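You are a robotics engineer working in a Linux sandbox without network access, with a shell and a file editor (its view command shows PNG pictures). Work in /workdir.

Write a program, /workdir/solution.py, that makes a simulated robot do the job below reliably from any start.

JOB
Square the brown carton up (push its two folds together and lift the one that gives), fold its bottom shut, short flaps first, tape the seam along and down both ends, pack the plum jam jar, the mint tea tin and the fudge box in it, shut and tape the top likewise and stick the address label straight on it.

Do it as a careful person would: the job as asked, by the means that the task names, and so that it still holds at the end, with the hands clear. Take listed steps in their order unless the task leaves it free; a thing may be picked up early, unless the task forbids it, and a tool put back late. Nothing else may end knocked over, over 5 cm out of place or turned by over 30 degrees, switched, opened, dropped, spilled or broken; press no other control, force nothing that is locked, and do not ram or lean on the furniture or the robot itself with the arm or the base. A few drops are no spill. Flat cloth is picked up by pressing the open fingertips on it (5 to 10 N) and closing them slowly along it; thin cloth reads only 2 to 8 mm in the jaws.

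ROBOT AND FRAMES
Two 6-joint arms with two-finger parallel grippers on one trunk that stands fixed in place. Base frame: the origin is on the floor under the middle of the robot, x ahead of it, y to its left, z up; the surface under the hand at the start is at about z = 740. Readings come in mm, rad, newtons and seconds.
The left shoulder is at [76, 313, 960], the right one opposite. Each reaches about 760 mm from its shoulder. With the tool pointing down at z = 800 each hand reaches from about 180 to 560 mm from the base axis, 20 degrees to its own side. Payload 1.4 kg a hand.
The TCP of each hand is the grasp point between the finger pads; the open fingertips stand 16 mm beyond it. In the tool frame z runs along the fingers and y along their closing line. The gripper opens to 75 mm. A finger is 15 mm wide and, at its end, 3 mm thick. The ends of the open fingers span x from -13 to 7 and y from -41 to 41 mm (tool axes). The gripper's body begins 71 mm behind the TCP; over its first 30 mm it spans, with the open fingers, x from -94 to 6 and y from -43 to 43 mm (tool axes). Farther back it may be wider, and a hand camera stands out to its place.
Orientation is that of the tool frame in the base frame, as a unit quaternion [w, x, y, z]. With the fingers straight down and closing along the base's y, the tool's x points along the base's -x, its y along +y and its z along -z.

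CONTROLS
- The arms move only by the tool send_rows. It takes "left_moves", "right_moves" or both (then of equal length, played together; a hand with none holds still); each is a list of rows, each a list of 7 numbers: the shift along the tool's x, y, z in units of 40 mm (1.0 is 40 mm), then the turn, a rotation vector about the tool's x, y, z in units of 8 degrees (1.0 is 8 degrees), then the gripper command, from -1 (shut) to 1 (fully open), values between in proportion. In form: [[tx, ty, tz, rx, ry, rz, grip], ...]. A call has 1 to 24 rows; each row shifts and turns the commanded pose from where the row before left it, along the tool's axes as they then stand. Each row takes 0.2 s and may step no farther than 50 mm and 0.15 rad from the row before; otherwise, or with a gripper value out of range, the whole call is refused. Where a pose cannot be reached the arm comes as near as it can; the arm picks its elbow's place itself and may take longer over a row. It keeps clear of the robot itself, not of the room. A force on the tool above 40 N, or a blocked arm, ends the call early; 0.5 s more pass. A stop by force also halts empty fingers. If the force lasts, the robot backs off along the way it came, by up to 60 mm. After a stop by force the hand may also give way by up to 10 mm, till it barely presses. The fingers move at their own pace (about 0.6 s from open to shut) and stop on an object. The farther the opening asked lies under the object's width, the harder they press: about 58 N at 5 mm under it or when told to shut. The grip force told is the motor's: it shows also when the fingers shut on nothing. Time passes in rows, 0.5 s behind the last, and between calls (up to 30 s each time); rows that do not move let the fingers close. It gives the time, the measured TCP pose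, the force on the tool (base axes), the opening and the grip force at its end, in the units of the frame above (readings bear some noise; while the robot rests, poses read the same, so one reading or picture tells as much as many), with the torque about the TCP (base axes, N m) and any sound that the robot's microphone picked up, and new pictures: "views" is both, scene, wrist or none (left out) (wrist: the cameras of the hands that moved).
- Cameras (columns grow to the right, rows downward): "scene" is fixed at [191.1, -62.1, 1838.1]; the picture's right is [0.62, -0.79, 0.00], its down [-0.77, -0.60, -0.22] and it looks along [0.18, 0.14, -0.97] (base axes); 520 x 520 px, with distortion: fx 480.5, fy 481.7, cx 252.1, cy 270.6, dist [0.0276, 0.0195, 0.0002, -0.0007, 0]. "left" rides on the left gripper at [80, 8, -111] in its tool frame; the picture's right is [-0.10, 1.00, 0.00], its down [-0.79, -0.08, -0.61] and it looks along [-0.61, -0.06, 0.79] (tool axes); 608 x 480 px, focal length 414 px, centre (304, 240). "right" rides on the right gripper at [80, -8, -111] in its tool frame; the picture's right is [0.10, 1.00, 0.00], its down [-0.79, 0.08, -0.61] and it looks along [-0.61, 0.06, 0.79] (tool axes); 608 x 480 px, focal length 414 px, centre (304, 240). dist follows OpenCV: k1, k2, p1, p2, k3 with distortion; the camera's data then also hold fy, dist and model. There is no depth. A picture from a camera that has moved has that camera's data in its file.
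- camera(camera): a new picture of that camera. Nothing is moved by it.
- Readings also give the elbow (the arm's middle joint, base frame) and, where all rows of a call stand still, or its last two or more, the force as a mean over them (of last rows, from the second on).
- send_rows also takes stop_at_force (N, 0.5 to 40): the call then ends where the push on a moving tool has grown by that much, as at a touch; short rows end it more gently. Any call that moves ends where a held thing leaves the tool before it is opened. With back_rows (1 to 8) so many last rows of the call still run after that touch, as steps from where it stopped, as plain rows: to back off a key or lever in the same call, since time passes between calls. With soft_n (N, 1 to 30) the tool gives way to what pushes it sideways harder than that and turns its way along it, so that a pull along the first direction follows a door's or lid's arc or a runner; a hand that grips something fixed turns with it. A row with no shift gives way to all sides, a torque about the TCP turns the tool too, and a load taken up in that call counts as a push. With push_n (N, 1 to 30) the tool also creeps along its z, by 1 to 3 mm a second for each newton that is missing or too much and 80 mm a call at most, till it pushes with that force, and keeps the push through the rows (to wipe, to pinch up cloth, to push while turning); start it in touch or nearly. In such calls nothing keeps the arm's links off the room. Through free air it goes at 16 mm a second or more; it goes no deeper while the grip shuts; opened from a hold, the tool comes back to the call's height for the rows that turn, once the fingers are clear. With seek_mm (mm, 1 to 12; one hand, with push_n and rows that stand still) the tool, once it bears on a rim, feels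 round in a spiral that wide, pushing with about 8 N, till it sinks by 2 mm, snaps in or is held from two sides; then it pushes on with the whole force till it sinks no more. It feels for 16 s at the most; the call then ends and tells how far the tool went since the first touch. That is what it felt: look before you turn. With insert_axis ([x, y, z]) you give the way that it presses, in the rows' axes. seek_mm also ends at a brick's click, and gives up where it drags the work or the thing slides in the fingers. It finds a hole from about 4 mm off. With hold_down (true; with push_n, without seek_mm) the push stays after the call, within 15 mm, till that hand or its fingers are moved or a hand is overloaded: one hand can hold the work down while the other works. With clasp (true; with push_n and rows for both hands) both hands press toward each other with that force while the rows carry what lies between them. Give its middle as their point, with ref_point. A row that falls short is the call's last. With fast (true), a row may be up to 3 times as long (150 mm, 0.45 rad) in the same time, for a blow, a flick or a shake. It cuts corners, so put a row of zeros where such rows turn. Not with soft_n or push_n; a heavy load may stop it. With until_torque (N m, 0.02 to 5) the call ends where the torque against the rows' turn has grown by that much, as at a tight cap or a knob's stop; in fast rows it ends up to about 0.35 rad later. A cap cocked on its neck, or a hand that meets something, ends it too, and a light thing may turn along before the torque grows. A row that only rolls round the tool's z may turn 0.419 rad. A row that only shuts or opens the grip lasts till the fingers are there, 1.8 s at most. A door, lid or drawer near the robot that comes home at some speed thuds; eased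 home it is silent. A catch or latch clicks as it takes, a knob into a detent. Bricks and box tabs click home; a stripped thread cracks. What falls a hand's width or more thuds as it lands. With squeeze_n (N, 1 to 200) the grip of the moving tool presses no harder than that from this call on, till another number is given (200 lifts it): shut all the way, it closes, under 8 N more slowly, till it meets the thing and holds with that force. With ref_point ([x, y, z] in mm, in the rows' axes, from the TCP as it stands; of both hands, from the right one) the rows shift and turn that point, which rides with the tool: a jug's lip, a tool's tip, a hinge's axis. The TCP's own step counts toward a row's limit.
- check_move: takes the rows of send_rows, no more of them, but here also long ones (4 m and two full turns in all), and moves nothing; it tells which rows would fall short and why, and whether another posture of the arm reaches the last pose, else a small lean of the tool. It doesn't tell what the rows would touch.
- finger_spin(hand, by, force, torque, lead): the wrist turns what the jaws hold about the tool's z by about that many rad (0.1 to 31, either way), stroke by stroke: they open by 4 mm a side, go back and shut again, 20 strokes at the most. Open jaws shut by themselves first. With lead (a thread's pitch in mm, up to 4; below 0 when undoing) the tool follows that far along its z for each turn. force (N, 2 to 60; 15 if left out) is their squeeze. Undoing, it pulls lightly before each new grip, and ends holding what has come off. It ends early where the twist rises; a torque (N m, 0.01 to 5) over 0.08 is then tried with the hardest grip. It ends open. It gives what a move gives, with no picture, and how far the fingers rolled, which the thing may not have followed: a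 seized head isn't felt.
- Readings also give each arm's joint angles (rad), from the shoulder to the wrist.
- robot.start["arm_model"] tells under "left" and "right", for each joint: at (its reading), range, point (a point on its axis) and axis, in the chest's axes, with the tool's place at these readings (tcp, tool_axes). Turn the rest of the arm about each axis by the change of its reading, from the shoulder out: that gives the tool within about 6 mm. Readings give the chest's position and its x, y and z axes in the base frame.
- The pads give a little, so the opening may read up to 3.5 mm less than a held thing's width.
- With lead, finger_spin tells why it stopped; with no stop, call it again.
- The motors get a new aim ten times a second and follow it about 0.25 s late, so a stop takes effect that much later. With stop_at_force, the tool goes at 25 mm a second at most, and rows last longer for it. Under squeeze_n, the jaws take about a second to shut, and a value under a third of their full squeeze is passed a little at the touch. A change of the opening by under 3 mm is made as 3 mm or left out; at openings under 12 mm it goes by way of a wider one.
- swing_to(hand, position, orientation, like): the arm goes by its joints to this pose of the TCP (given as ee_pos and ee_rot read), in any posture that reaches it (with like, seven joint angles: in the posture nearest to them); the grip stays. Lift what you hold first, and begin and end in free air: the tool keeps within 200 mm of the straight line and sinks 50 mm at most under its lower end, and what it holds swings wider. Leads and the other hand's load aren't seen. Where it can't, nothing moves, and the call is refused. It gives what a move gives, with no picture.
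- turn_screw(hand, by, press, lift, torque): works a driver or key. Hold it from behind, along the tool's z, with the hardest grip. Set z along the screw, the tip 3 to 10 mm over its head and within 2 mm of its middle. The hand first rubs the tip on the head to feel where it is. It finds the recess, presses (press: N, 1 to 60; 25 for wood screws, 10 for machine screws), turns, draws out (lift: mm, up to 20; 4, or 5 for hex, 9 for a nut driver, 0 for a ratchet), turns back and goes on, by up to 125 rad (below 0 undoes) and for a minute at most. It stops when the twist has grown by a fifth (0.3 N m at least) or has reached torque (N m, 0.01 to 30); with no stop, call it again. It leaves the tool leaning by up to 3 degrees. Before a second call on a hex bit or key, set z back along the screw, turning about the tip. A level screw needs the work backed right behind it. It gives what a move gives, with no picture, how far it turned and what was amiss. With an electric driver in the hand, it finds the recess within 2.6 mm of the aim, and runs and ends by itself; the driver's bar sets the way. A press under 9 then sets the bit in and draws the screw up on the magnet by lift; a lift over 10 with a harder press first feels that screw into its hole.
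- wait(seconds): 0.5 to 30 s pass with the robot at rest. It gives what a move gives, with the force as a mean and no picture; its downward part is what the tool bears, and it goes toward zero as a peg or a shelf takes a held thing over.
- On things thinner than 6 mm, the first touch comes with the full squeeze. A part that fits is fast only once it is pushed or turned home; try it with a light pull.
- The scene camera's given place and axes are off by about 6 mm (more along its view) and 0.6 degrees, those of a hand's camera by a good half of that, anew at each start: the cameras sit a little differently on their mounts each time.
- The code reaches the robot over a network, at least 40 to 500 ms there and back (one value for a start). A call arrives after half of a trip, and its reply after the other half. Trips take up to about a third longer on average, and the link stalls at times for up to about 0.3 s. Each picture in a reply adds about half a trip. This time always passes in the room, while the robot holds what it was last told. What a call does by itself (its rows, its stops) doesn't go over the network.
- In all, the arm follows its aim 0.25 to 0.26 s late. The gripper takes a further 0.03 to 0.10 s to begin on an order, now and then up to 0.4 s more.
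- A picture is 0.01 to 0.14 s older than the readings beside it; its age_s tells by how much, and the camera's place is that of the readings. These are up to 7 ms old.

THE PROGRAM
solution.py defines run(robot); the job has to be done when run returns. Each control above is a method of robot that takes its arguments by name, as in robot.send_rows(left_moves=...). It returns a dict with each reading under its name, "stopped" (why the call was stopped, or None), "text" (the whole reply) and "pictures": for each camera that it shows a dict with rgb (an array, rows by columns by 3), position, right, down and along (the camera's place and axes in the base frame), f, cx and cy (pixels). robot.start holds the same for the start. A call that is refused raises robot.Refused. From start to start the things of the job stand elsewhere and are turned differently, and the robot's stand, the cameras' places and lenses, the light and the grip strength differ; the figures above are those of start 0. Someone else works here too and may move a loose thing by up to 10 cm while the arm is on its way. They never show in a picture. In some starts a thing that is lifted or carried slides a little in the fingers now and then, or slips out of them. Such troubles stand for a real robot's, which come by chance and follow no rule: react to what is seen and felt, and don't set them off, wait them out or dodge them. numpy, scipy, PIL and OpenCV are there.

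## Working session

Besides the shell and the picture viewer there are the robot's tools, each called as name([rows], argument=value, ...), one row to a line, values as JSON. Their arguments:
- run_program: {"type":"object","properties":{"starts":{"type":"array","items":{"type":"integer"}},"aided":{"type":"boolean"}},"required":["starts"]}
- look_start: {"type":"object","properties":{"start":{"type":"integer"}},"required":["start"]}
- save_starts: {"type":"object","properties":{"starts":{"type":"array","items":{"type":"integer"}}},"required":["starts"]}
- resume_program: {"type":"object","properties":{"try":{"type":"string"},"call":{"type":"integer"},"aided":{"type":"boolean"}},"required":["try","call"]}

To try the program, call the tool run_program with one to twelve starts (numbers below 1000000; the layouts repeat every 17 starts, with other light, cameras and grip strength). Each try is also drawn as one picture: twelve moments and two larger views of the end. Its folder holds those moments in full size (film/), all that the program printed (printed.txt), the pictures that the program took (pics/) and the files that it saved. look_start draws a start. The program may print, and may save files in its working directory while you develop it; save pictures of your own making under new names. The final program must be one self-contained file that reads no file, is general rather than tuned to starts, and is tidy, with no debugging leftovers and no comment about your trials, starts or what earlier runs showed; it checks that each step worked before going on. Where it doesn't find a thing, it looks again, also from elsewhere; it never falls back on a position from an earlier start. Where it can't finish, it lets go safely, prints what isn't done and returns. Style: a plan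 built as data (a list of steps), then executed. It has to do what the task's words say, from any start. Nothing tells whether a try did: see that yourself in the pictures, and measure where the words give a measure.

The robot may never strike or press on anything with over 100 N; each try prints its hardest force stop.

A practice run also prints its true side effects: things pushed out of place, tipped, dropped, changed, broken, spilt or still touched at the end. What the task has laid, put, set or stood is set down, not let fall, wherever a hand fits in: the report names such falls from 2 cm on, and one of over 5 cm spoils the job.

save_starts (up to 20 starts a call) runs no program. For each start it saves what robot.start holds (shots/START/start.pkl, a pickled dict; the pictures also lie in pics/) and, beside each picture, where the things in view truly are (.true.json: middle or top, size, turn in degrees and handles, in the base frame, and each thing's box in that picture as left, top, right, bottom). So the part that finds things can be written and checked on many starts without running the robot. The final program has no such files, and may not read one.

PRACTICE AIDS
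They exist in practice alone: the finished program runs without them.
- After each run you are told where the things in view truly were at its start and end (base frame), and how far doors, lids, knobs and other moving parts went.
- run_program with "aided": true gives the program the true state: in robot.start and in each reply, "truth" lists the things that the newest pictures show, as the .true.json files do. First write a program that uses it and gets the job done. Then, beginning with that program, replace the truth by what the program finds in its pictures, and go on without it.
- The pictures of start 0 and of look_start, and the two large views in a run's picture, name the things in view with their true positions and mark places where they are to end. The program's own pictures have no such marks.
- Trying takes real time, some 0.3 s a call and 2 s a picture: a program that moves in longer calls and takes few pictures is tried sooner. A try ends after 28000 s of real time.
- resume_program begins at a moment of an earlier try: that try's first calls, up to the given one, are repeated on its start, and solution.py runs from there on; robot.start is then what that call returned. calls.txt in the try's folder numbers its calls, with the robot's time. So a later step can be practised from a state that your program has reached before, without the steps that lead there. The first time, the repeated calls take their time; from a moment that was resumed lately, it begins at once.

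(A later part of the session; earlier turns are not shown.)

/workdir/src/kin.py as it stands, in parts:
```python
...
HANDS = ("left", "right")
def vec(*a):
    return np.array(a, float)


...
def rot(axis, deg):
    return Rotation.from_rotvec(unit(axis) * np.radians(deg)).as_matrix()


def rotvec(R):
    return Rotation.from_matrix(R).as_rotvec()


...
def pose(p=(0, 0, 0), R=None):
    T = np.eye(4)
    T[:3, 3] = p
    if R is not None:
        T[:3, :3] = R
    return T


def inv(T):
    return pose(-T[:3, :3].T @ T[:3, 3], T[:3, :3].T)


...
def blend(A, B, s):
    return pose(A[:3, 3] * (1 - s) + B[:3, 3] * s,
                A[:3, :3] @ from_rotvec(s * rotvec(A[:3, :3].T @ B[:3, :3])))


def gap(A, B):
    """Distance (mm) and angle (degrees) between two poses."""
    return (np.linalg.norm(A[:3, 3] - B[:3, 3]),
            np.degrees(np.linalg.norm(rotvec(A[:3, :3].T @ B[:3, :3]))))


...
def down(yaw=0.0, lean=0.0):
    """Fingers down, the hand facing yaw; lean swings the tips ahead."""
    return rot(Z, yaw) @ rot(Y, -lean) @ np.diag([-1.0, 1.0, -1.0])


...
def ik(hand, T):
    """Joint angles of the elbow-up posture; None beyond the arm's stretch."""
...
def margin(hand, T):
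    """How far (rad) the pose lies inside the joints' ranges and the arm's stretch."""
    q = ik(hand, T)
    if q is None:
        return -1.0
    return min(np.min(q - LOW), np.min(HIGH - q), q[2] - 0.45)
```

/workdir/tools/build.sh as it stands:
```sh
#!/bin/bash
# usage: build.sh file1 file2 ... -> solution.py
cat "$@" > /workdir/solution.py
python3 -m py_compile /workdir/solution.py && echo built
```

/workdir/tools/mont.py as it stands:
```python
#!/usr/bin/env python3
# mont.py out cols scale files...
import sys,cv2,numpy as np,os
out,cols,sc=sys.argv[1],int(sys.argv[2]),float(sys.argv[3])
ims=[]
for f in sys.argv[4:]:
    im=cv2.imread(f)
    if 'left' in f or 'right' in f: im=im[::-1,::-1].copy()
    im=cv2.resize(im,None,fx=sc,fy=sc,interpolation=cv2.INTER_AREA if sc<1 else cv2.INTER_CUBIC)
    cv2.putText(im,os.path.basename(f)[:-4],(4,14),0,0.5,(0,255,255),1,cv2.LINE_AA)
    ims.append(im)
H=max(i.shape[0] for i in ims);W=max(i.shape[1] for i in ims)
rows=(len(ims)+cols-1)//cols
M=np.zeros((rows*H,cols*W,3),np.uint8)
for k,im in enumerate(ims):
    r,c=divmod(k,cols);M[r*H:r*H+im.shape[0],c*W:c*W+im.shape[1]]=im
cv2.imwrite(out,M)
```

View /workdir/pics/m.png

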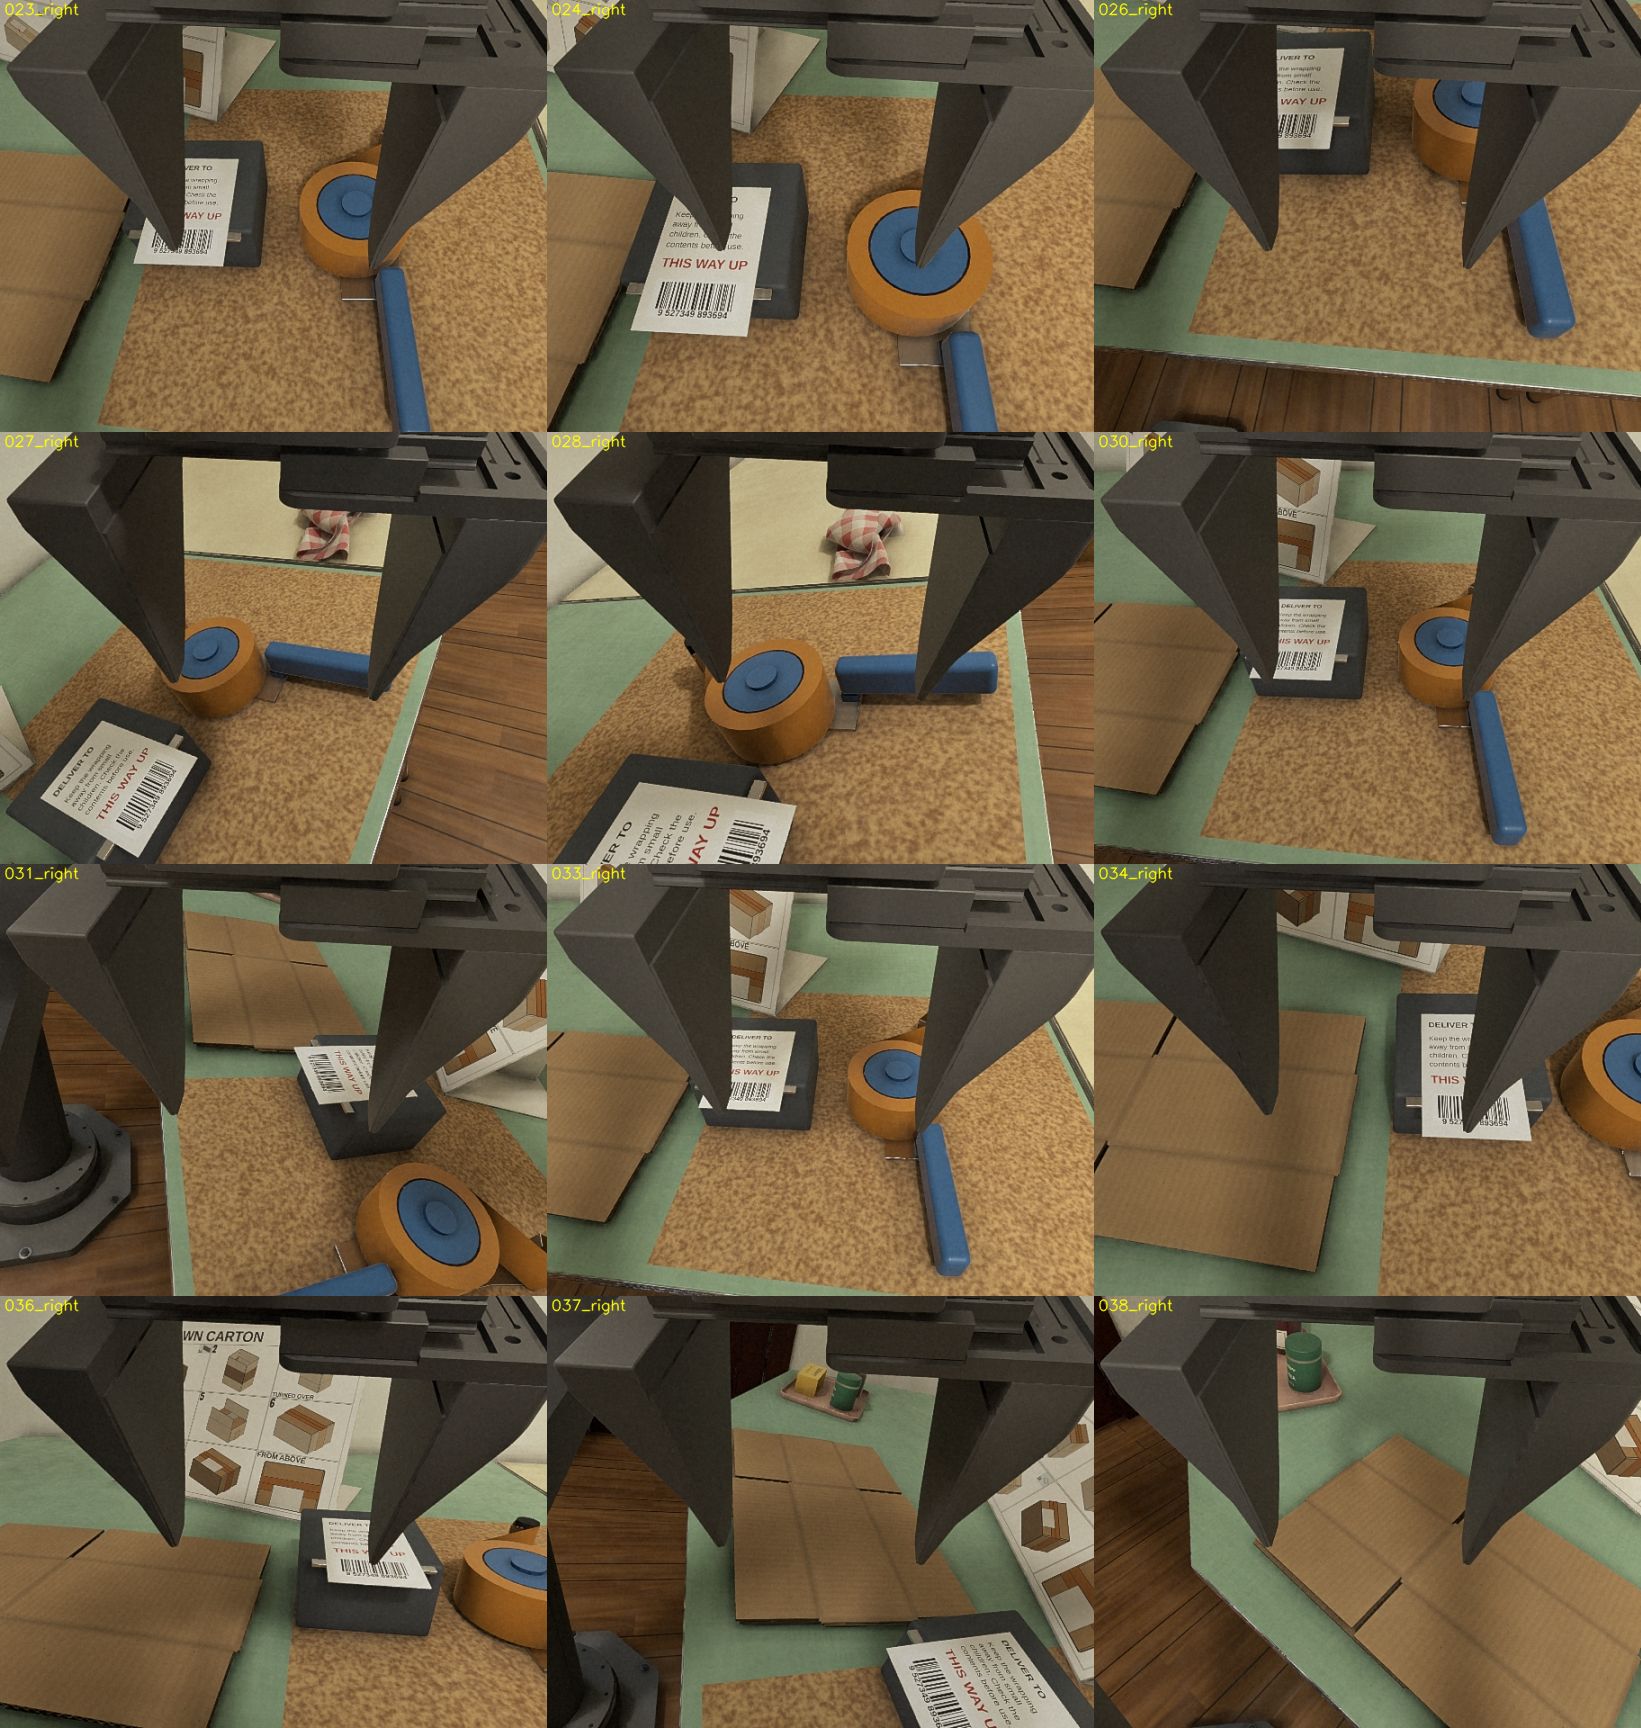

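```bash
cd /workdir; cat > exp/base.py <<'EOF'

import pickle, os
np.set_printoptions(precision=1,suppress=True,linewidth=170)
def meas(r,h):
    w=r[h+'_ee_rot']
    return pose(r[h+'_ee_pos'],Rotation.from_quat([*w[1:],w[0]]).as_matrix())
class Bot:
    def __init__(s,robot,resume=None):
        s.robot=robot; s.r=robot.start; s.log=[]; s.n=0
        s.cmd={h:meas(s.r,h) for h in HANDS}; s.grip={h:1.0 for h in HANDS}
        if resume:
            L=pickle.load(open(f'/workdir/runs/{resume[0]}/log.pkl','rb'))
            s.log=[e for e in L if e['n']<=resume[1]]
            e=s.log[-1]; s.cmd=dict(e['cmd']); s.grip=dict(e['grip']); s.n=resume[1]
    def at(s,h): return meas(s.r,h)
    def call(s,name,**kw):
        r=getattr(s.robot,name)(**kw); s.n+=1
        if 'left_ee_pos' in r: s.r=r
        s.last=r
        return r
    def rec(s,tag,r):
        s.log.append(dict(n=s.n,tag=tag,cmd=dict(s.cmd),grip=dict(s.grip),r=dict(r)))
    def save(s): pickle.dump(s.log,open('log.pkl','wb'))
    def show(s,tag,hs):
        r=s.r
        for h in hs:
            M=meas(r,h)
            print(s.n,tag,h[0],'t%.0f'%r['time_s'],'p',M[:3,3],'e',M[:3,3]-s.cmd[h][:3,3],np.degrees(rotvec(M[:3,:3]@s.cmd[h][:3,:3].T)),'F',np.array(r[h+'_contact_force']),'w',r[h+'_grip_width'],r['stopped'] or '', r.get('sound',''))
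    def go(s,left=None,right=None,step=30,turn=7,grip=None,tag='go',hold=0,**kw):
        """left/right: pose or list of poses (same count)"""
        P={h:([p] if isinstance(p,np.ndarray) else list(p)) for h,p in (('left',left),('right',right)) if p is not None}
        if grip is not None:
            for h in P: s.grip[h]=grip[h] if isinstance(grip,dict) else grip
        cur=dict(s.cmd); seq={h:[] for h in P}
        for k in range(len(next(iter(P.values())))):
            n=max(1,*[int(np.ceil(max(gap(cur[h],P[h][k])[0]/step,gap(cur[h],P[h][k])[1]/turn)-1e-6)) for h in P])
            for h in P:
                seq[h]+=[blend(cur[h],P[h][k],i/n) for i in range(1,n+1)]; cur[h]=P[h][k]
        for h in P:
            seq[h]+=[seq[h][-1]]*hold
            m=min(margin(h,T) for T in seq[h])
            if m<0.01: print('  !! margin',h,round(m,3),ik(h,seq[h][-1]))
        N=len(seq[h]); views=kw.pop('views',None)
        for a in range(0,N,24):
            rows={}
            for h in P:
                A=s.cmd[h]; rows[h+'_moves']=[]
                for T in seq[h][a:a+24]:
                    D=inv(A)@T; A=T
                    rows[h+'_moves'].append([float(x) for x in (*(D[:3,3]/40),*(np.degrees(rotvec(D[:3,:3]))/8),s.grip[h])])
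                s.cmd[h]=A
            if views and a+24>=N: kw['views']=views
            r=s.call('send_rows',**rows,**kw)
            s.show(tag,P)
            if r['stopped']:
                for h in P: s.cmd[h]=s.at(h)
            s.rec(tag,r)
            if r['stopped']: break
        return r
    def swing(s,h,T):
        q=Rotation.from_matrix(T[:3,:3]).as_quat(); j=ik(h,T)
        r=s.call('swing_to',hand=h,position=[float(x) for x in T[:3,3]],orientation=[float(x) for x in (q[3],*q[:3])],like=[float(x) for x in (*j[:2],0,*j[2:])])
        s.cmd[h]=T; s.show('swing',[h]); s.rec('swing',r); return r
    def cam(s,c):
        r=s.call('camera',camera=c); s.rec('cam',r); return r
    def setgrip(s,h,g,**kw):
        return s.go(**{h:s.cmd[h]},grip=g,tag='grip',**kw)
    def truth(s,pat='',r=None):
        for t in (r or s.last).get('truth',[]):
            if any(p in t['name'] for p in pat.split('|')): print('   T',t['name'],{k:v for k,v in t.items() if k in('centre','now','yaw','tilt','size','top')})
def aim(target,dist,yaw,lean,up=14):
    R=down(yaw,lean)
    a=np.radians(37.5-up)
    d=R@vec(-np.sin(a),0,np.cos(a))
    return pose(target-d*dist-R@vec(80,0,-111),R)
def run(robot):
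    global B
    B=Bot(robot,RESUME)
    try: main(B)
    finally: B.save()
RESUME=None
EOF
cat > exp/e2.py <<'EOF'
def main(B):
    h='right'
    g=vec(351,-447,769)
    def look(t,d,yaw,lean,up=20):
        T=aim(t,d,yaw,lean,up); print(margin(h,T))
        if margin(h,T)>0.02: B.go(right=T,views='wrist',hold=2)
    tip=g+vec(115,0,0)
    look(g,330,0,-10,22)
    look(tip,250,0,-20,22)
    look(tip,230,-20,-10,22)
    look(tip,250,-90,-10,22)
    look(g,330,-90,-10,22)
    look(g,280,-100,15,22)
    look(tip,250,-100,20,22)
    look(tip,280,0,-10,22)
    look(tip,250,70,-15,22)
    look(tip,250,90,10,22)
    look(g,300,90,10,22)
    look(g,330,0,-10,22)
    # pick up
    H=vec(257,-461,769)
    B.go(right=pose(H+vec(0,0,100),down(5,0)),views='wrist')
    B.go(right=pose(H+vec(0,0,0),down(5,0)),views='wrist',step=15)
    B.setgrip(h,-1,views='wrist')
    B.go(right=pose(H+vec(0,0,200),down(5,0)),views='both',step=15)
    B.truth('gun')
    B.go(right=pose((330,-100,950),down(70,0)),views='both')
    B.truth('gun')
    B.go(left=aim(vec(380,20,940),330,-70,25,25),views='both')
    B.go(right=pose((330,-100,950),rot(vec(.34,.94,0),0)@down(70,20)),views='both')
    B.cam('left')
EOF
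tools/build.sh src/kin.py exp/base.py exp/e2.py
```

```text
built
```

run_program(starts=[4], aided=true)

```text
start 4: the program ran to its end; ended at 44 s after 15 calls; force stops 0; side effects: pk gun is still touched; picture: runs/004_start4/film.png
truly, at the start (base frame, mm): brown carton middle [400.0, 92.0, 742.0], turned -92.0 degrees; plum jam jar middle [444.0, 467.0, 778.0], turned -49.0 degrees; brown carton inside top [356.0, 94.0, 818.0], turned -92.0 degrees; mint tea tin middle [513.0, 389.0, 779.0], turned -49.0 degrees; fudge box middle [416.0, 370.0, 764.0], turned -47.0 degrees; address label middle [465.0, -257.0, 815.0], turned -78.0 degrees; blue tape gun middle [351.0, -447.0, 769.0], turned -2.0 degrees; label feeder middle [490.0, -251.0, 777.0], turned -78.0 degrees; brown carton right bottom flap middle [308.0, -90.0, 744.0], turned to -0.0 degrees (shut 90.0, open 0.0); brown carton right wall middle [393.0, -93.0, 744.0], turned to 2.0 degrees (shut 90.0, open 0.0); gift tray middle [450.0, 400.0, 746.0], turned -49.0 degrees; brown carton back bottom flap middle [306.0, -54.0, 751.0], turned to 0.0 degrees (shut 90.0, open 0.0); brown carton back wall middle [395.0, -58.0, 751.0], turned to 178.0 degrees (shut 90.0, open 0.0); brown carton right top flap middle [478.0, -96.0, 744.0], turned to -0.0 degrees (shut 90.0, open 0.0); brown carton back top flap middle [483.0, -61.0, 751.0], turned to 0.0 degrees (shut 90.0, open 0.0)
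truly, at the end (base frame, mm): brown carton inside top [356.0, 94.0, 818.0], turned -92.0 degrees; mint tea tin middle [513.0, 389.0, 779.0], turned -49.0 degrees; fudge box middle [416.0, 370.0, 764.0], turned -47.0 degrees; address label middle [465.0, -257.0, 815.0], turned -78.0 degrees; blue tape gun middle [339.0, -32.0, 953.0], turned 69.0 degrees; brown carton back bottom flap middle [306.0, -54.0, 751.0], turned to 0.0 degrees (shut 90.0, open 0.0); brown carton back wall middle [395.0, -58.0, 751.0], turned to 178.0 degrees (shut 90.0, open 0.0); brown carton right top flap middle [478.0, -96.0, 744.0], turned to -0.0 degrees (shut 90.0, open 0.0); brown carton back top flap middle [483.0, -61.0, 751.0], turned to 0.0 degrees (shut 90.0, open 0.0); label feeder middle [490.0, -251.0, 777.0], turned -78.0 degrees; brown carton front bottom flap middle [311.0, 95.0, 742.0], turned to 0.0 degrees (shut 90.0, open 0.0); brown carton left bottom flap middle [317.0, 130.0, 748.0], turned to 0.0 degrees (shut 90.0, open 0.0); brown carton left wall middle [402.0, 127.0, 748.0], turned to 2.0 degrees (shut 90.0, open 0.0); brown carton front top flap middle [489.0, 89.0, 742.0], turned to 0.0 degrees (shut 90.0, open 0.0); brown carton left top flap middle [486.0, 124.0, 748.0], turned to 0.0 degrees (shut 90.0, open 0.0); gift tray middle [450.0, 400.0, 746.0], turned -49.0 degrees
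truly, parts that move: brown carton right bottom flap turns from 90 (shut) to 0 (open) degrees: -0 at the start, -0 to -0 on the way, -0 at the end; brown carton right wall turns from 90 (shut) to 0 (open) degrees: 2 at the start, 2 to 2 on the way, 2 at the end; brown carton back bottom flap turns from 90 (shut) to 0 (open) degrees: 0 at the start, 0 to 0 on the way, 0 at the end; brown carton back wall turns from 90 (shut) to 0 (open) degrees: 178 at the start, 178 to 178 on the way, 178 at the end; brown carton right top flap turns from 90 (shut) to 0 (open) degrees: -0 at the start, -0 to -0 on the way, -0 at the end; brown carton back top flap turns from 90 (shut) to 0 (open) degrees: 0 at the start, 0 to 0 on the way, 0 at the end; brown carton front bottom flap turns from 90 (shut) to 0 (open) degrees: 0 at the start, 0 to 0 on the way, 0 at the end; brown carton left bottom flap turns from 90 (shut) to 0 (open) degrees: 0 at the start, 0 to 0 on the way, 0 at the end
-0.09058447261201086
-1.0
-1.0
0.07186719003166986
1 go r t4 p [ 465.5 -481.5  898.1] e [-0.5  1.   3.5] [-0.8 -0.1  0.6] F [-5.7  3.5 -2. ] w 75.0  
0.06088415287321425
2 go r t6 p [ 354.7 -473.7  970.5] e [ 3.7  1.2 -3.8] [ 0.1  0.3 -0.1] F [ 4.1 -1.2  1.2] w 75.0  
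0.45422793526584937
3 go r t9 p [ 358.3 -409.9  923.6] e [ 1.   1.5 -0.1] [0.5 0.5 0.1] F [ 3.7 -1.4  1.3] w 75.0  
0.3602148675955861
4 go r t11 p [ 470.  -415.6  898.8] e [-1.6 -0.1  3.2] [ 0.3 -0.5 -0.1] F [-6.   0.5 -1.1] w 75.0  
-1.0
0.2539260674033903
5 go r t17 p [ 480.5 -405.2  887.7] e [-0.9 -1.3 -3.5] [-0.2  0.4 -0.7] F [ 8.5 -0.3 -0.4] w 75.0  
6 go r t18 p [ 481.5 -404.9  887.4] e [-0.4 -1.5 -3.7] [-0.1  0.6 -0.7] F [4.5 0.5 0. ] w 75.0  
0.14669501506430005
7 go r t21 p [ 465.7 -456.   895.1] e [-0.3  0.6 -4.1] [-0.1  0.7 -0. ] F [-2.  0. -2.] w 75.0  
-0.03062791156712308
-0.09058447261201086
8 go r t25 p [ 259.4 -459.4  868.5] e [ 2.4  1.6 -0.5] [0.7 0.3 1. ] F [ 3.2 -1.6  0.5] w 75.0  
9 go r t27 p [ 261.3 -462.9  771.3] e [ 4.3 -1.9  2.3] [ 0.  -0.7  0.7] F [0.3 0.4 2. ] w 75.0  
10 grip r t29 p [ 261.9 -464.6  770.9] e [ 4.9 -3.6  1.9] [-0.4 -0.9  0.6] F [ 0.1 -0.1  1.8] w 21.8  
11 go r t33 p [ 250.6 -457.8  957.9] e [ -6.4   3.2 -11.1] [ 1.   3.1 -0.1] F [-0.2  0.5 -7.2] w 21.8  
   T blue tape gun {'centre': [338.0, -427.0, 949.0], 'size': [307.0, 125.0, 58.0], 'yaw': 5.0, 'tilt': 4}
12 go r t37 p [ 324.6 -110.6  943.1] e [ -5.4 -10.6  -6.9] [-1.8  1.  -0.8] F [-0.6 -0.5 -5.2] w 21.8  
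   T blue tape gun {'centre': [344.0, -28.0, 936.0], 'size': [307.0, 125.0, 58.0], 'yaw': 70.0, 'tilt': 4}
  !! margin left -0.178 [ 0.6  0.4  0.7  1.7  1.3 -0.6]
13 go l t41 p [ 311.8  192.  1096. ] e [-40.3  95.4 -39. ] [ 3.7  4.3 14.9] F [-2.4  1.6 -3.3] w 75.0  
14 go r t43 p [ 322.5 -111.6  937. ] e [ -7.5 -11.6 -13. ] [-4.2  2.4 -0.7] F [ 3.7  3.3 -2.2] w 21.8
```

```bash
cd /workdir; ls runs/004_start4/pics/*.png; tools/mont.py pics/m.png 3 1 runs/004_start4/pics/00[1-9]_right.png runs/004_start4/pics/01*_left.png;  tools/mont.py pics/m2.png 3 1 runs/004_start4/pics/01*_right.png runs/004_start4/pics/01*_scene.png
```

```text
runs/004_start4/pics/000_left.png
runs/004_start4/pics/000_right.png
runs/004_start4/pics/000_scene.png
runs/004_start4/pics/001_right.png
runs/004_start4/pics/002_right.png
runs/004_start4/pics/004_right.png
runs/004_start4/pics/005_right.png
runs/004_start4/pics/008_right.png
runs/004_start4/pics/009_right.png
runs/004_start4/pics/010_right.png
runs/004_start4/pics/012_right.png
runs/004_start4/pics/013_right.png
runs/004_start4/pics/014_right.png
runs/004_start4/pics/014_scene.png
runs/004_start4/pics/015_right.png
runs/004_start4/pics/015_scene.png
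runs/004_start4/pics/016_left.png
runs/004_start4/pics/016_scene.png
runs/004_start4/pics/017_right.png
runs/004_start4/pics/017_scene.png
runs/004_start4/pics/018_left.png
```

View /workdir/pics/m.png

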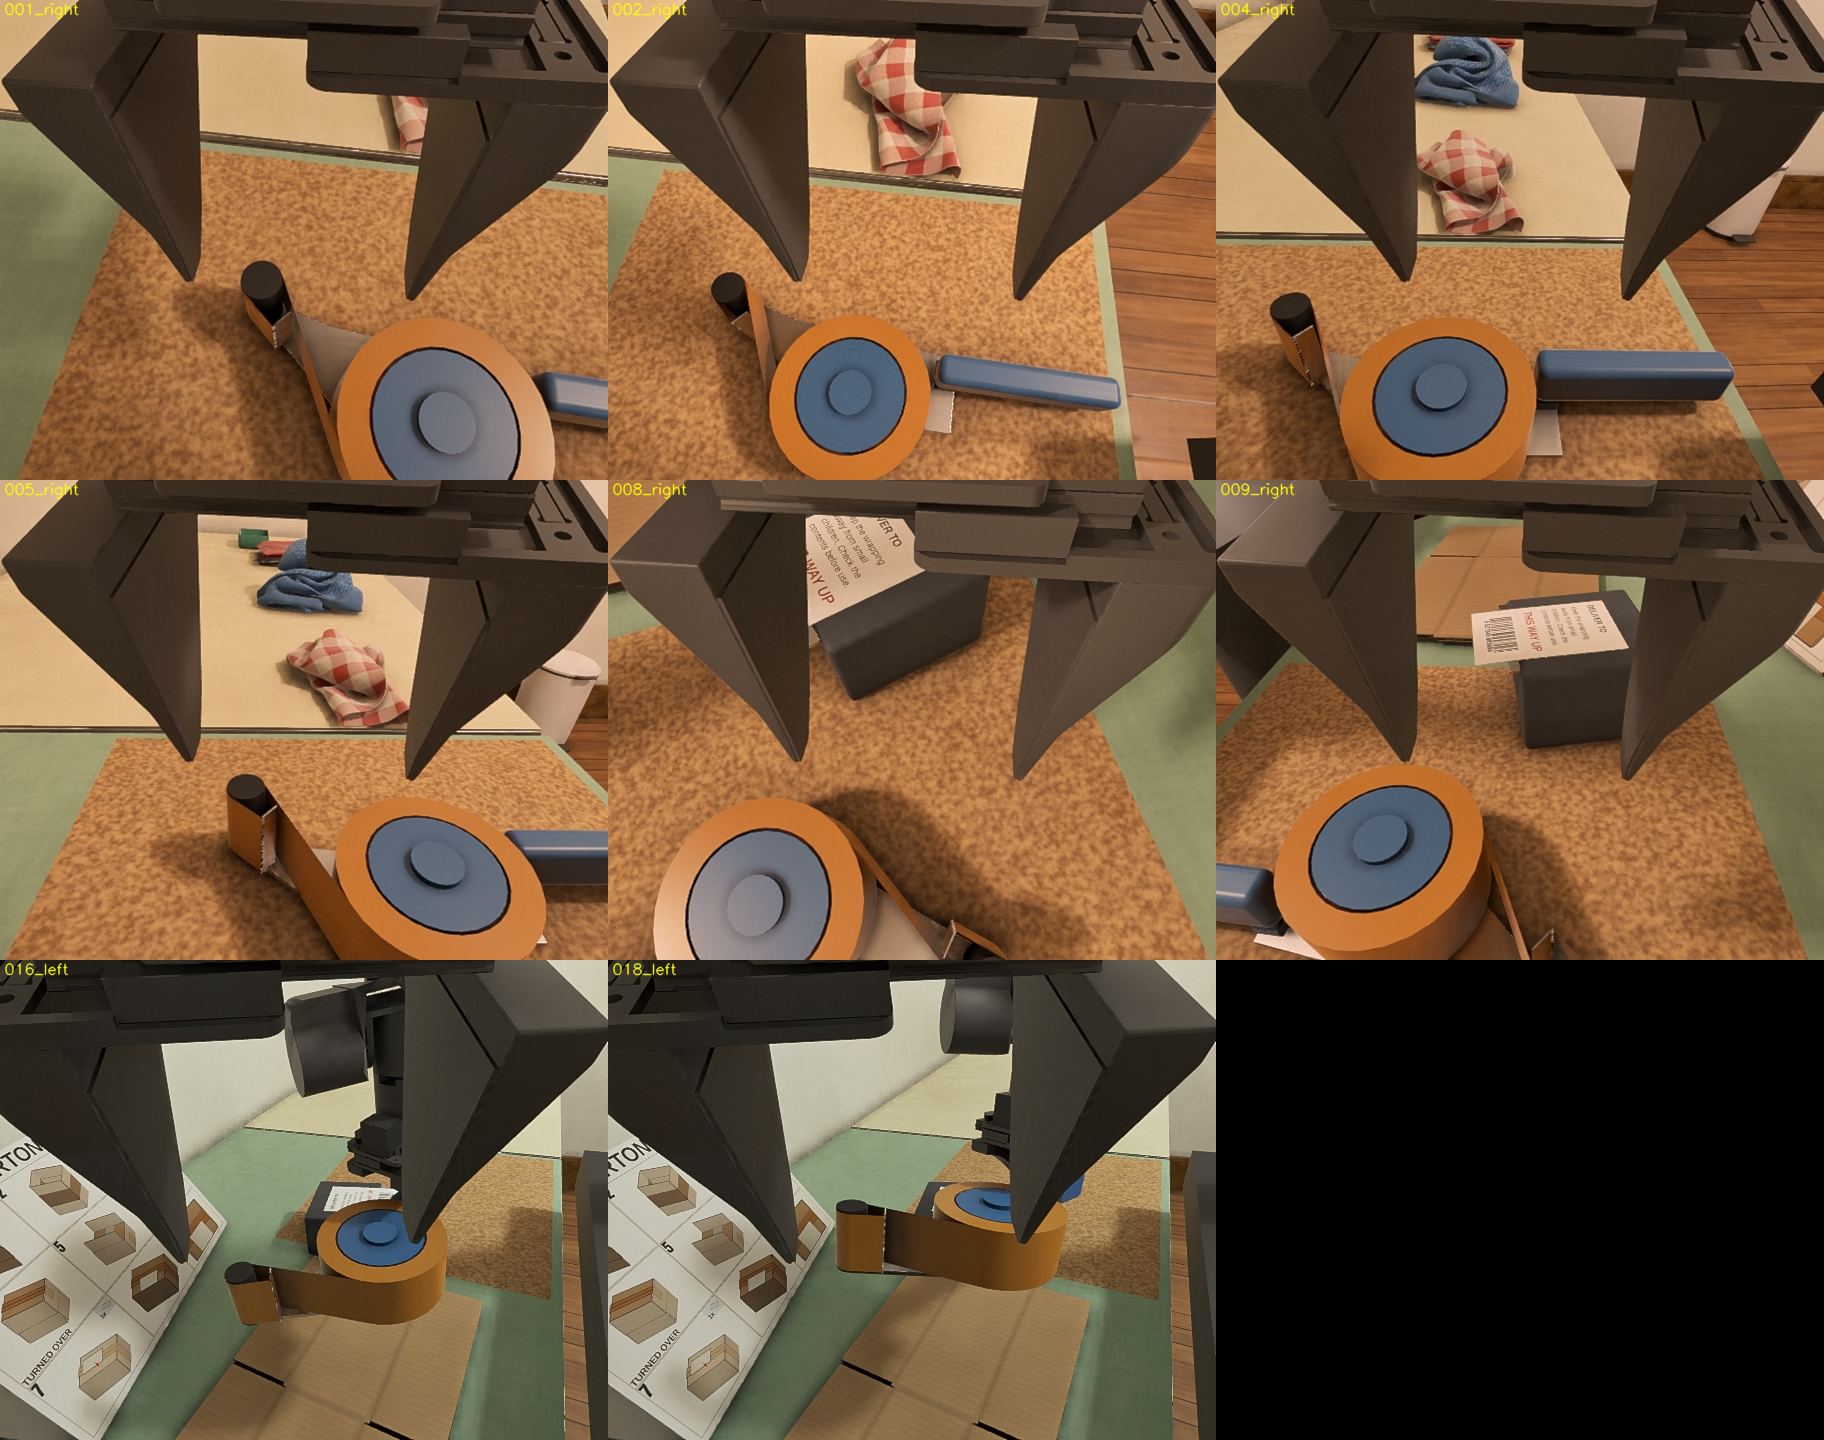

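```bash
cd /workdir; cat > tools/crop.py <<'EOF'
#!/usr/bin/env python3
# crop.py out cols scale file:x0,y0,w,h ...   (coordinates in the 180-turned picture for hand cameras)
import sys,cv2,numpy as np,os
out,cols,sc=sys.argv[1],int(sys.argv[2]),float(sys.argv[3])
ims=[]
for a in sys.argv[4:]:
    f,b=a.split(':');x,y,w,h=map(int,b.split(','))
    im=cv2.imread(f)
    if 'left' in f or 'right' in f: im=im[::-1,::-1].copy()
    im=cv2.resize(im[y:y+h,x:x+w],None,fx=sc,fy=sc,interpolation=cv2.INTER_CUBIC)
    cv2.putText(im,os.path.basename(f)[:-4]+' '+b,(4,14),0,0.5,(0,255,255),1,cv2.LINE_AA)
    ims.append(im)
H=max(i.shape[0] for i in ims);W=max(i.shape[1] for i in ims)
rows=(len(ims)+cols-1)//cols
M=np.zeros((rows*H,cols*W,3),np.uint8)
for k,im in enumerate(ims):
    r,c=divmod(k,cols);M[r*H:r*H+im.shape[0],c*W:c*W+im.shape[1]]=im
cv2.imwrite(out,M)
EOF
chmod +x tools/crop.py; P=runs/004_start4/pics; tools/crop.py pics/m.png 3 3.5 $P/001_right.png:220,250,160,160 $P/002_right.png:70,250,160,160 $P/004_right.png:20,270,160,160 $P/005_right.png:210,280,160,160 $P/008_right.png:250,320,160,160 $P/016_left.png:210,260,160,160
```

```text
(no output)
```

View /workdir/pics/m.png

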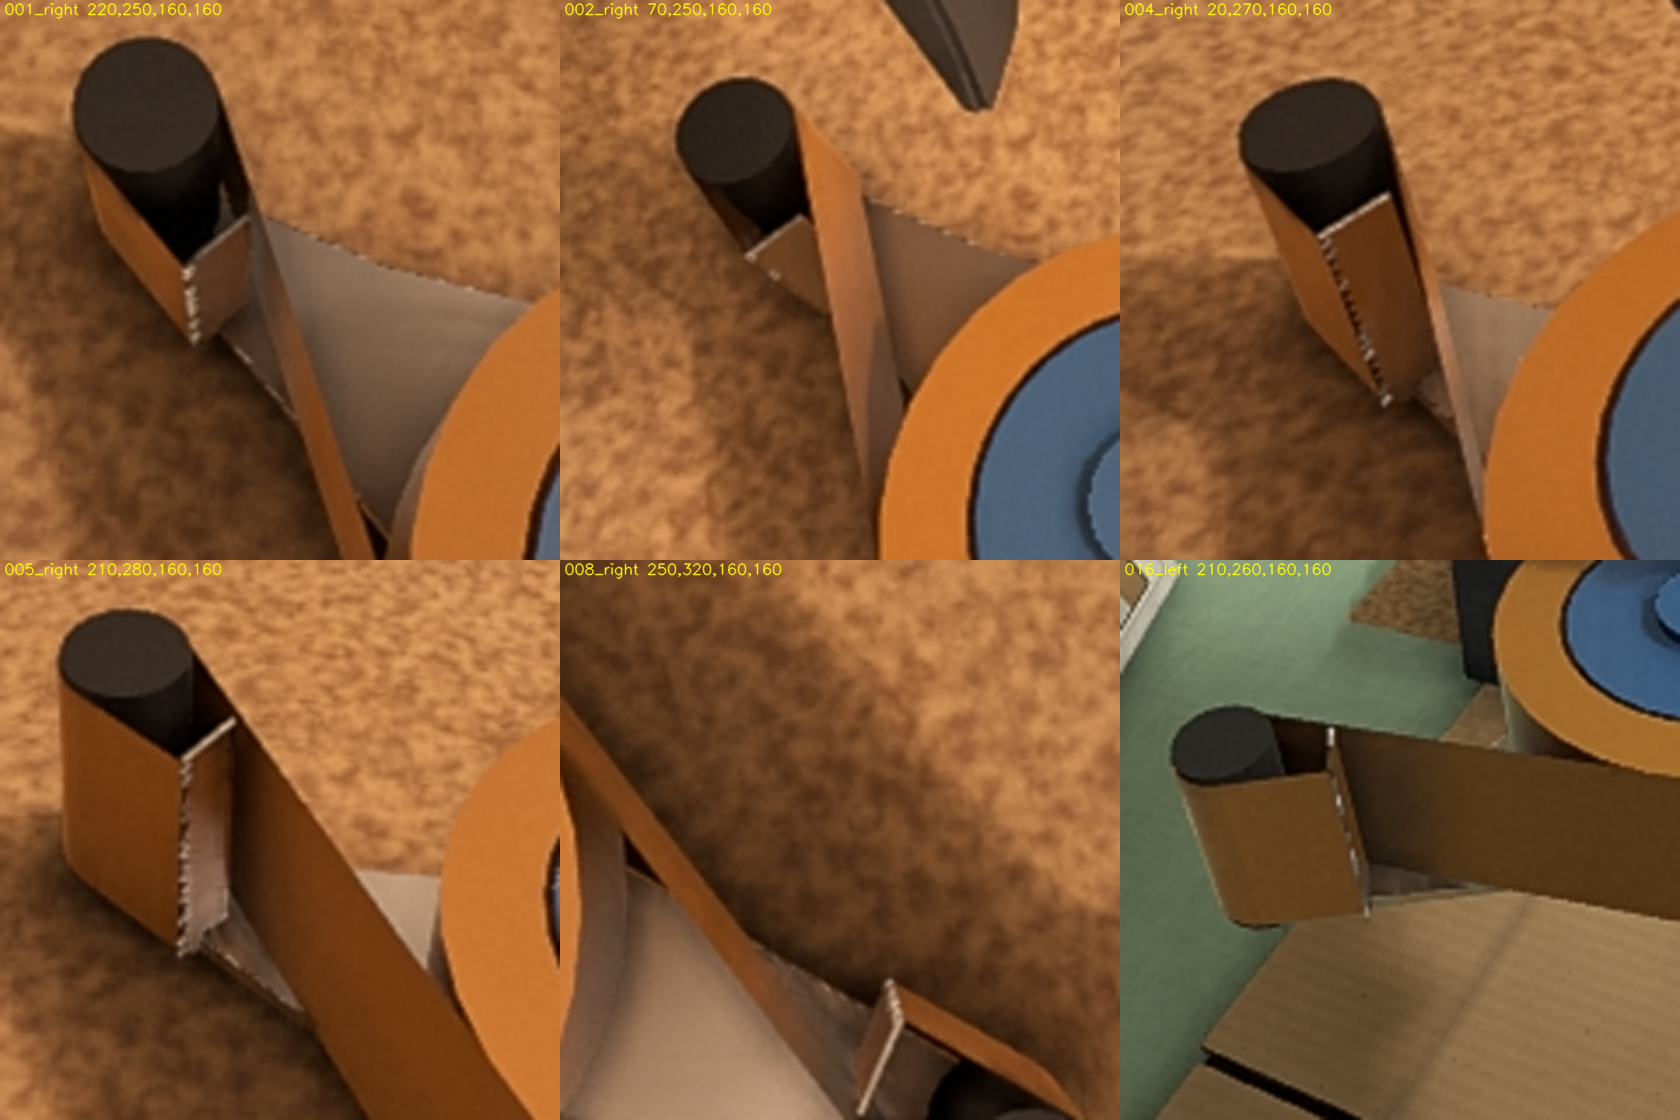

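```bash
cd /workdir; cat > exp/e3.py <<'EOF'
def main(B):
    # left camera looks horizontally at the right hand
    B.go(right=pose((400,-130,900),down(0,0)))
    for lean in (40,):
        T=aim(vec(380,-130,980),400,-70,lean,25); print(T[:3,3],margin('left',T),ik('left',T))
    best=None
    for yaw in range(-90,-30,5):
      for lean in range(30,80,5):
        T=aim(vec(380,-130,970),400,yaw,lean,20)
        m=margin('left',T)
        if m>0.1 and (best is None or abs(lean-65)+abs(yaw+70)<best[0]): best=(abs(lean-65)+abs(yaw+70),yaw,lean,T)
    print(best)
    B.swing('left',best[3])
    y0=best[1]
    for g in (1,-1):
        for yaw in (y0+90,y0+180,y0+135,y0+45,y0):
            R=down(yaw,0)
            T=pose(vec(380,-130,900)+R@vec(44,0,0),R)
            B.go(right=T,grip=g,hold=2); B.cam('left')
    B.go(right=B.cmd['right'],grip=-1,views='wrist')
EOF
tools/build.sh src/kin.py exp/base.py exp/e3.py
```

```text
built
```

run_program(starts=[5])

```text
start 5: the program ran to its end; ended at 35 s after 23 calls; force stops 0; side effects: none; picture: runs/005_start5/film.png
truly, at the start (base frame, mm): brown carton middle [455.0, 100.0, 742.0], turned -90.0 degrees; plum jam jar middle [629.0, 470.0, 778.0], turned -42.0 degrees; brown carton inside top [410.0, 100.0, 818.0], turned -90.0 degrees; mint tea tin middle [707.0, 399.0, 779.0], turned -42.0 degrees; fudge box middle [613.0, 370.0, 764.0], turned -40.0 degrees; address label middle [524.0, -255.0, 815.0], turned -90.0 degrees; brown carton back bottom flap middle [366.0, -50.0, 751.0], turned to 0.0 degrees (shut 90.0, open 0.0); brown carton front bottom flap middle [366.0, 100.0, 742.0], turned to 0.0 degrees (shut 90.0, open 0.0); brown carton back wall middle [455.0, -50.0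, 751.0], turned to 178.0 degrees (shut 90.0, open 0.0); brown carton left bottom flap middle [370.0, 135.0, 748.0], turned to 0.0 degrees (shut 90.0, open 0.0); brown carton left wall middle [455.0, 135.0, 748.0], turned to 2.0 degrees (shut 90.0, open 0.0); brown carton left top flap middle [540.0, 135.0, 748.0], turned to 0.0 degrees (shut 90.0, open 0.0); brown carton back top flap middle [544.0, -50.0, 751.0], turned to 0.0 degrees (shut 90.0, open 0.0); brown carton front top flap middle [544.0, 100.0, 742.0], turned to 0.0 degrees (shut 90.0, open 0.0); gift tray middle [643.0, 403.0, 746.0], turned -42.0 degrees; label feeder middle [550.0, -255.0, 777.0], turned -90.0 degrees
truly, at the end (base frame, mm): plum jam jar middle [629.0, 470.0, 778.0], turned -42.0 degrees; mint tea tin middle [707.0, 399.0, 779.0], turned -42.0 degrees; fudge box middle [613.0, 370.0, 764.0], turned -40.0 degrees; address label middle [524.0, -255.0, 815.0], turned -90.0 degrees; brown carton back bottom flap middle [366.0, -50.0, 751.0], turned to 0.0 degrees (shut 90.0, open 0.0); brown carton back wall middle [455.0, -50.0, 751.0], turned to 178.0 degrees (shut 90.0, open 0.0); brown carton back top flap middle [544.0, -50.0, 751.0], turned to 0.0 degrees (shut 90.0, open 0.0); brown carton front bottom flap middle [366.0, 100.0, 742.0], turned to 0.0 degrees (shut 90.0, open 0.0); brown carton left bottom flap middle [370.0, 135.0, 748.0], turned to 0.0 degrees (shut 90.0, open 0.0); label feeder middle [550.0, -255.0, 777.0], turned -90.0 degrees; brown carton left wall middle [455.0, 135.0, 748.0], turned to 2.0 degrees (shut 90.0, open 0.0); brown carton front top flap middle [544.0, 100.0, 742.0], turned to 0.0 degrees (shut 90.0, open 0.0); brown carton left top flap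 middle [540.0, 135.0, 748.0], turned to 0.0 degrees (shut 90.0, open 0.0); blue tape gun middle [490.0, -410.0, 769.0], turned 0.0 degrees
truly, parts that move: brown carton back bottom flap turns from 90 (shut) to 0 (open) degrees: 0 at the start, 0 to 0 on the way, 0 at the end; brown carton front bottom flap turns from 90 (shut) to 0 (open) degrees: 0 at the start, 0 to 0 on the way, 0 at the end; brown carton back wall turns from 90 (shut) to 0 (open) degrees: 178 at the start, 178 to 178 on the way, 178 at the end; brown carton left bottom flap turns from 90 (shut) to 0 (open) degrees: 0 at the start, 0 to 0 on the way, 0 at the end; brown carton left wall turns from 90 (shut) to 0 (open) degrees: 2 at the start, 2 to 2 on the way, 2 at the end; brown carton left top flap turns from 90 (shut) to 0 (open) degrees: 0 at the start, 0 to 0 on the way, 0 at the end; brown carton back top flap turns from 90 (shut) to 0 (open) degrees: 0 at the start, 0 to 0 on the way, 0 at the end; brown carton front top flap turns from 90 (shut) to 0 (open) degrees: 0 at the start, 0 to 0 on the way, 0 at the end
1 go r t2 p [ 395.7 -131.2  902.9] e [-4.3 -1.2  2.9] [-0.   0.1 -0. ] F [-5.9 -1.9 -0.7] w 75.0  
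[ 316.8   43.6 1189.9] -0.0317228046713971 [ 0.7  0.3  0.7  1.6  1.2 -0.4]
(0, -70, 65, array([[  -0.1,    0.9,    0.3,  290.3],
       [   0.4,    0.3,   -0.9,  116.4],
       [  -0.9,    0. ,   -0.4, 1047.8],
       [   0. ,    0. ,    0. ,    1. ]]))
2 swing l t3 p [ 292.3  117.8 1047.8] e [ 2.   1.4 -0. ] [0.1 0.5 0.9] F [1.8 0.4 1.3] w 75.0  
3 go r t5 p [ 339.5 -146.5  898.5] e [ 0.8 -1.5 -1.5] [-0.2  0.5 -1.1] F [ 2.9  1.2 -0.4] w 75.0  
5 go r t9 p [ 393.9 -169.3  898.3] e [-1.1  2.  -1.7] [-0.2  0.3 -0.4] F [2.5 2.1 0.5] w 75.0  
7 go r t11 p [ 361.5 -169.5  898.5] e [ 0.1  0.4 -1.5] [-0.2  0.4  0.6] F [-0.9  0.   0. ] w 75.0  
9 go r t15 p [ 340.9 -111.4  897.6] e [ 0.8  0.  -2.4] [-0.1  0.4  0.2] F [2.9 2.1 0.9] w 75.0  
11 go r t18 p [365.7 -88.7 897.7] e [ 0.7 -0.  -2.3] [-0.2  0.4  0.4] F [ 0.7  1.7 -0.5] w 75.0  
13 go r t21 p [ 339.8 -146.3  898. ] e [ 1.1 -1.3 -2. ] [-0.4  0.5 -1.1] F [ 2.7  2.3 -0.4] w 0.0  
15 go r t25 p [ 395.6 -171.9  897.3] e [ 0.6 -0.6 -2.7] [-0.4  0.4 -0.3] F [4.2 2.7 0. ] w 0.0  
17 go r t28 p [ 362.2 -169.8  897.4] e [ 0.8  0.1 -2.6] [-0.2  0.4  0.3] F [ 0.7 -0.1  0. ] w 0.0  
19 go r t32 p [ 340.1 -112.5  897.7] e [-0.  -1.1 -2.3] [-0.1  0.4  0.5] F [3.6 0.6 0.8] w 0.0  
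21 go r t34 p [364.9 -89.1 897.4] e [-0.1 -0.4 -2.6] [-0.3  0.4  0.2] F [ 1.6 -0.5  0.3] w 0.0  
23 go r t35 p [364.9 -89.1 897.4] e [-0.1 -0.4 -2.6] [-0.3  0.4  0.2] F [ 2.   1.4 -0.1] w 0.0
```

```bash
cd /workdir; tools/mont.py pics/m.png 3 1 $(ls runs/005_start5/pics/*_left.png | tail -n +2) $(ls runs/005_start5/pics/*_right.png | tail -n 1)
```

```text
(no output)
```

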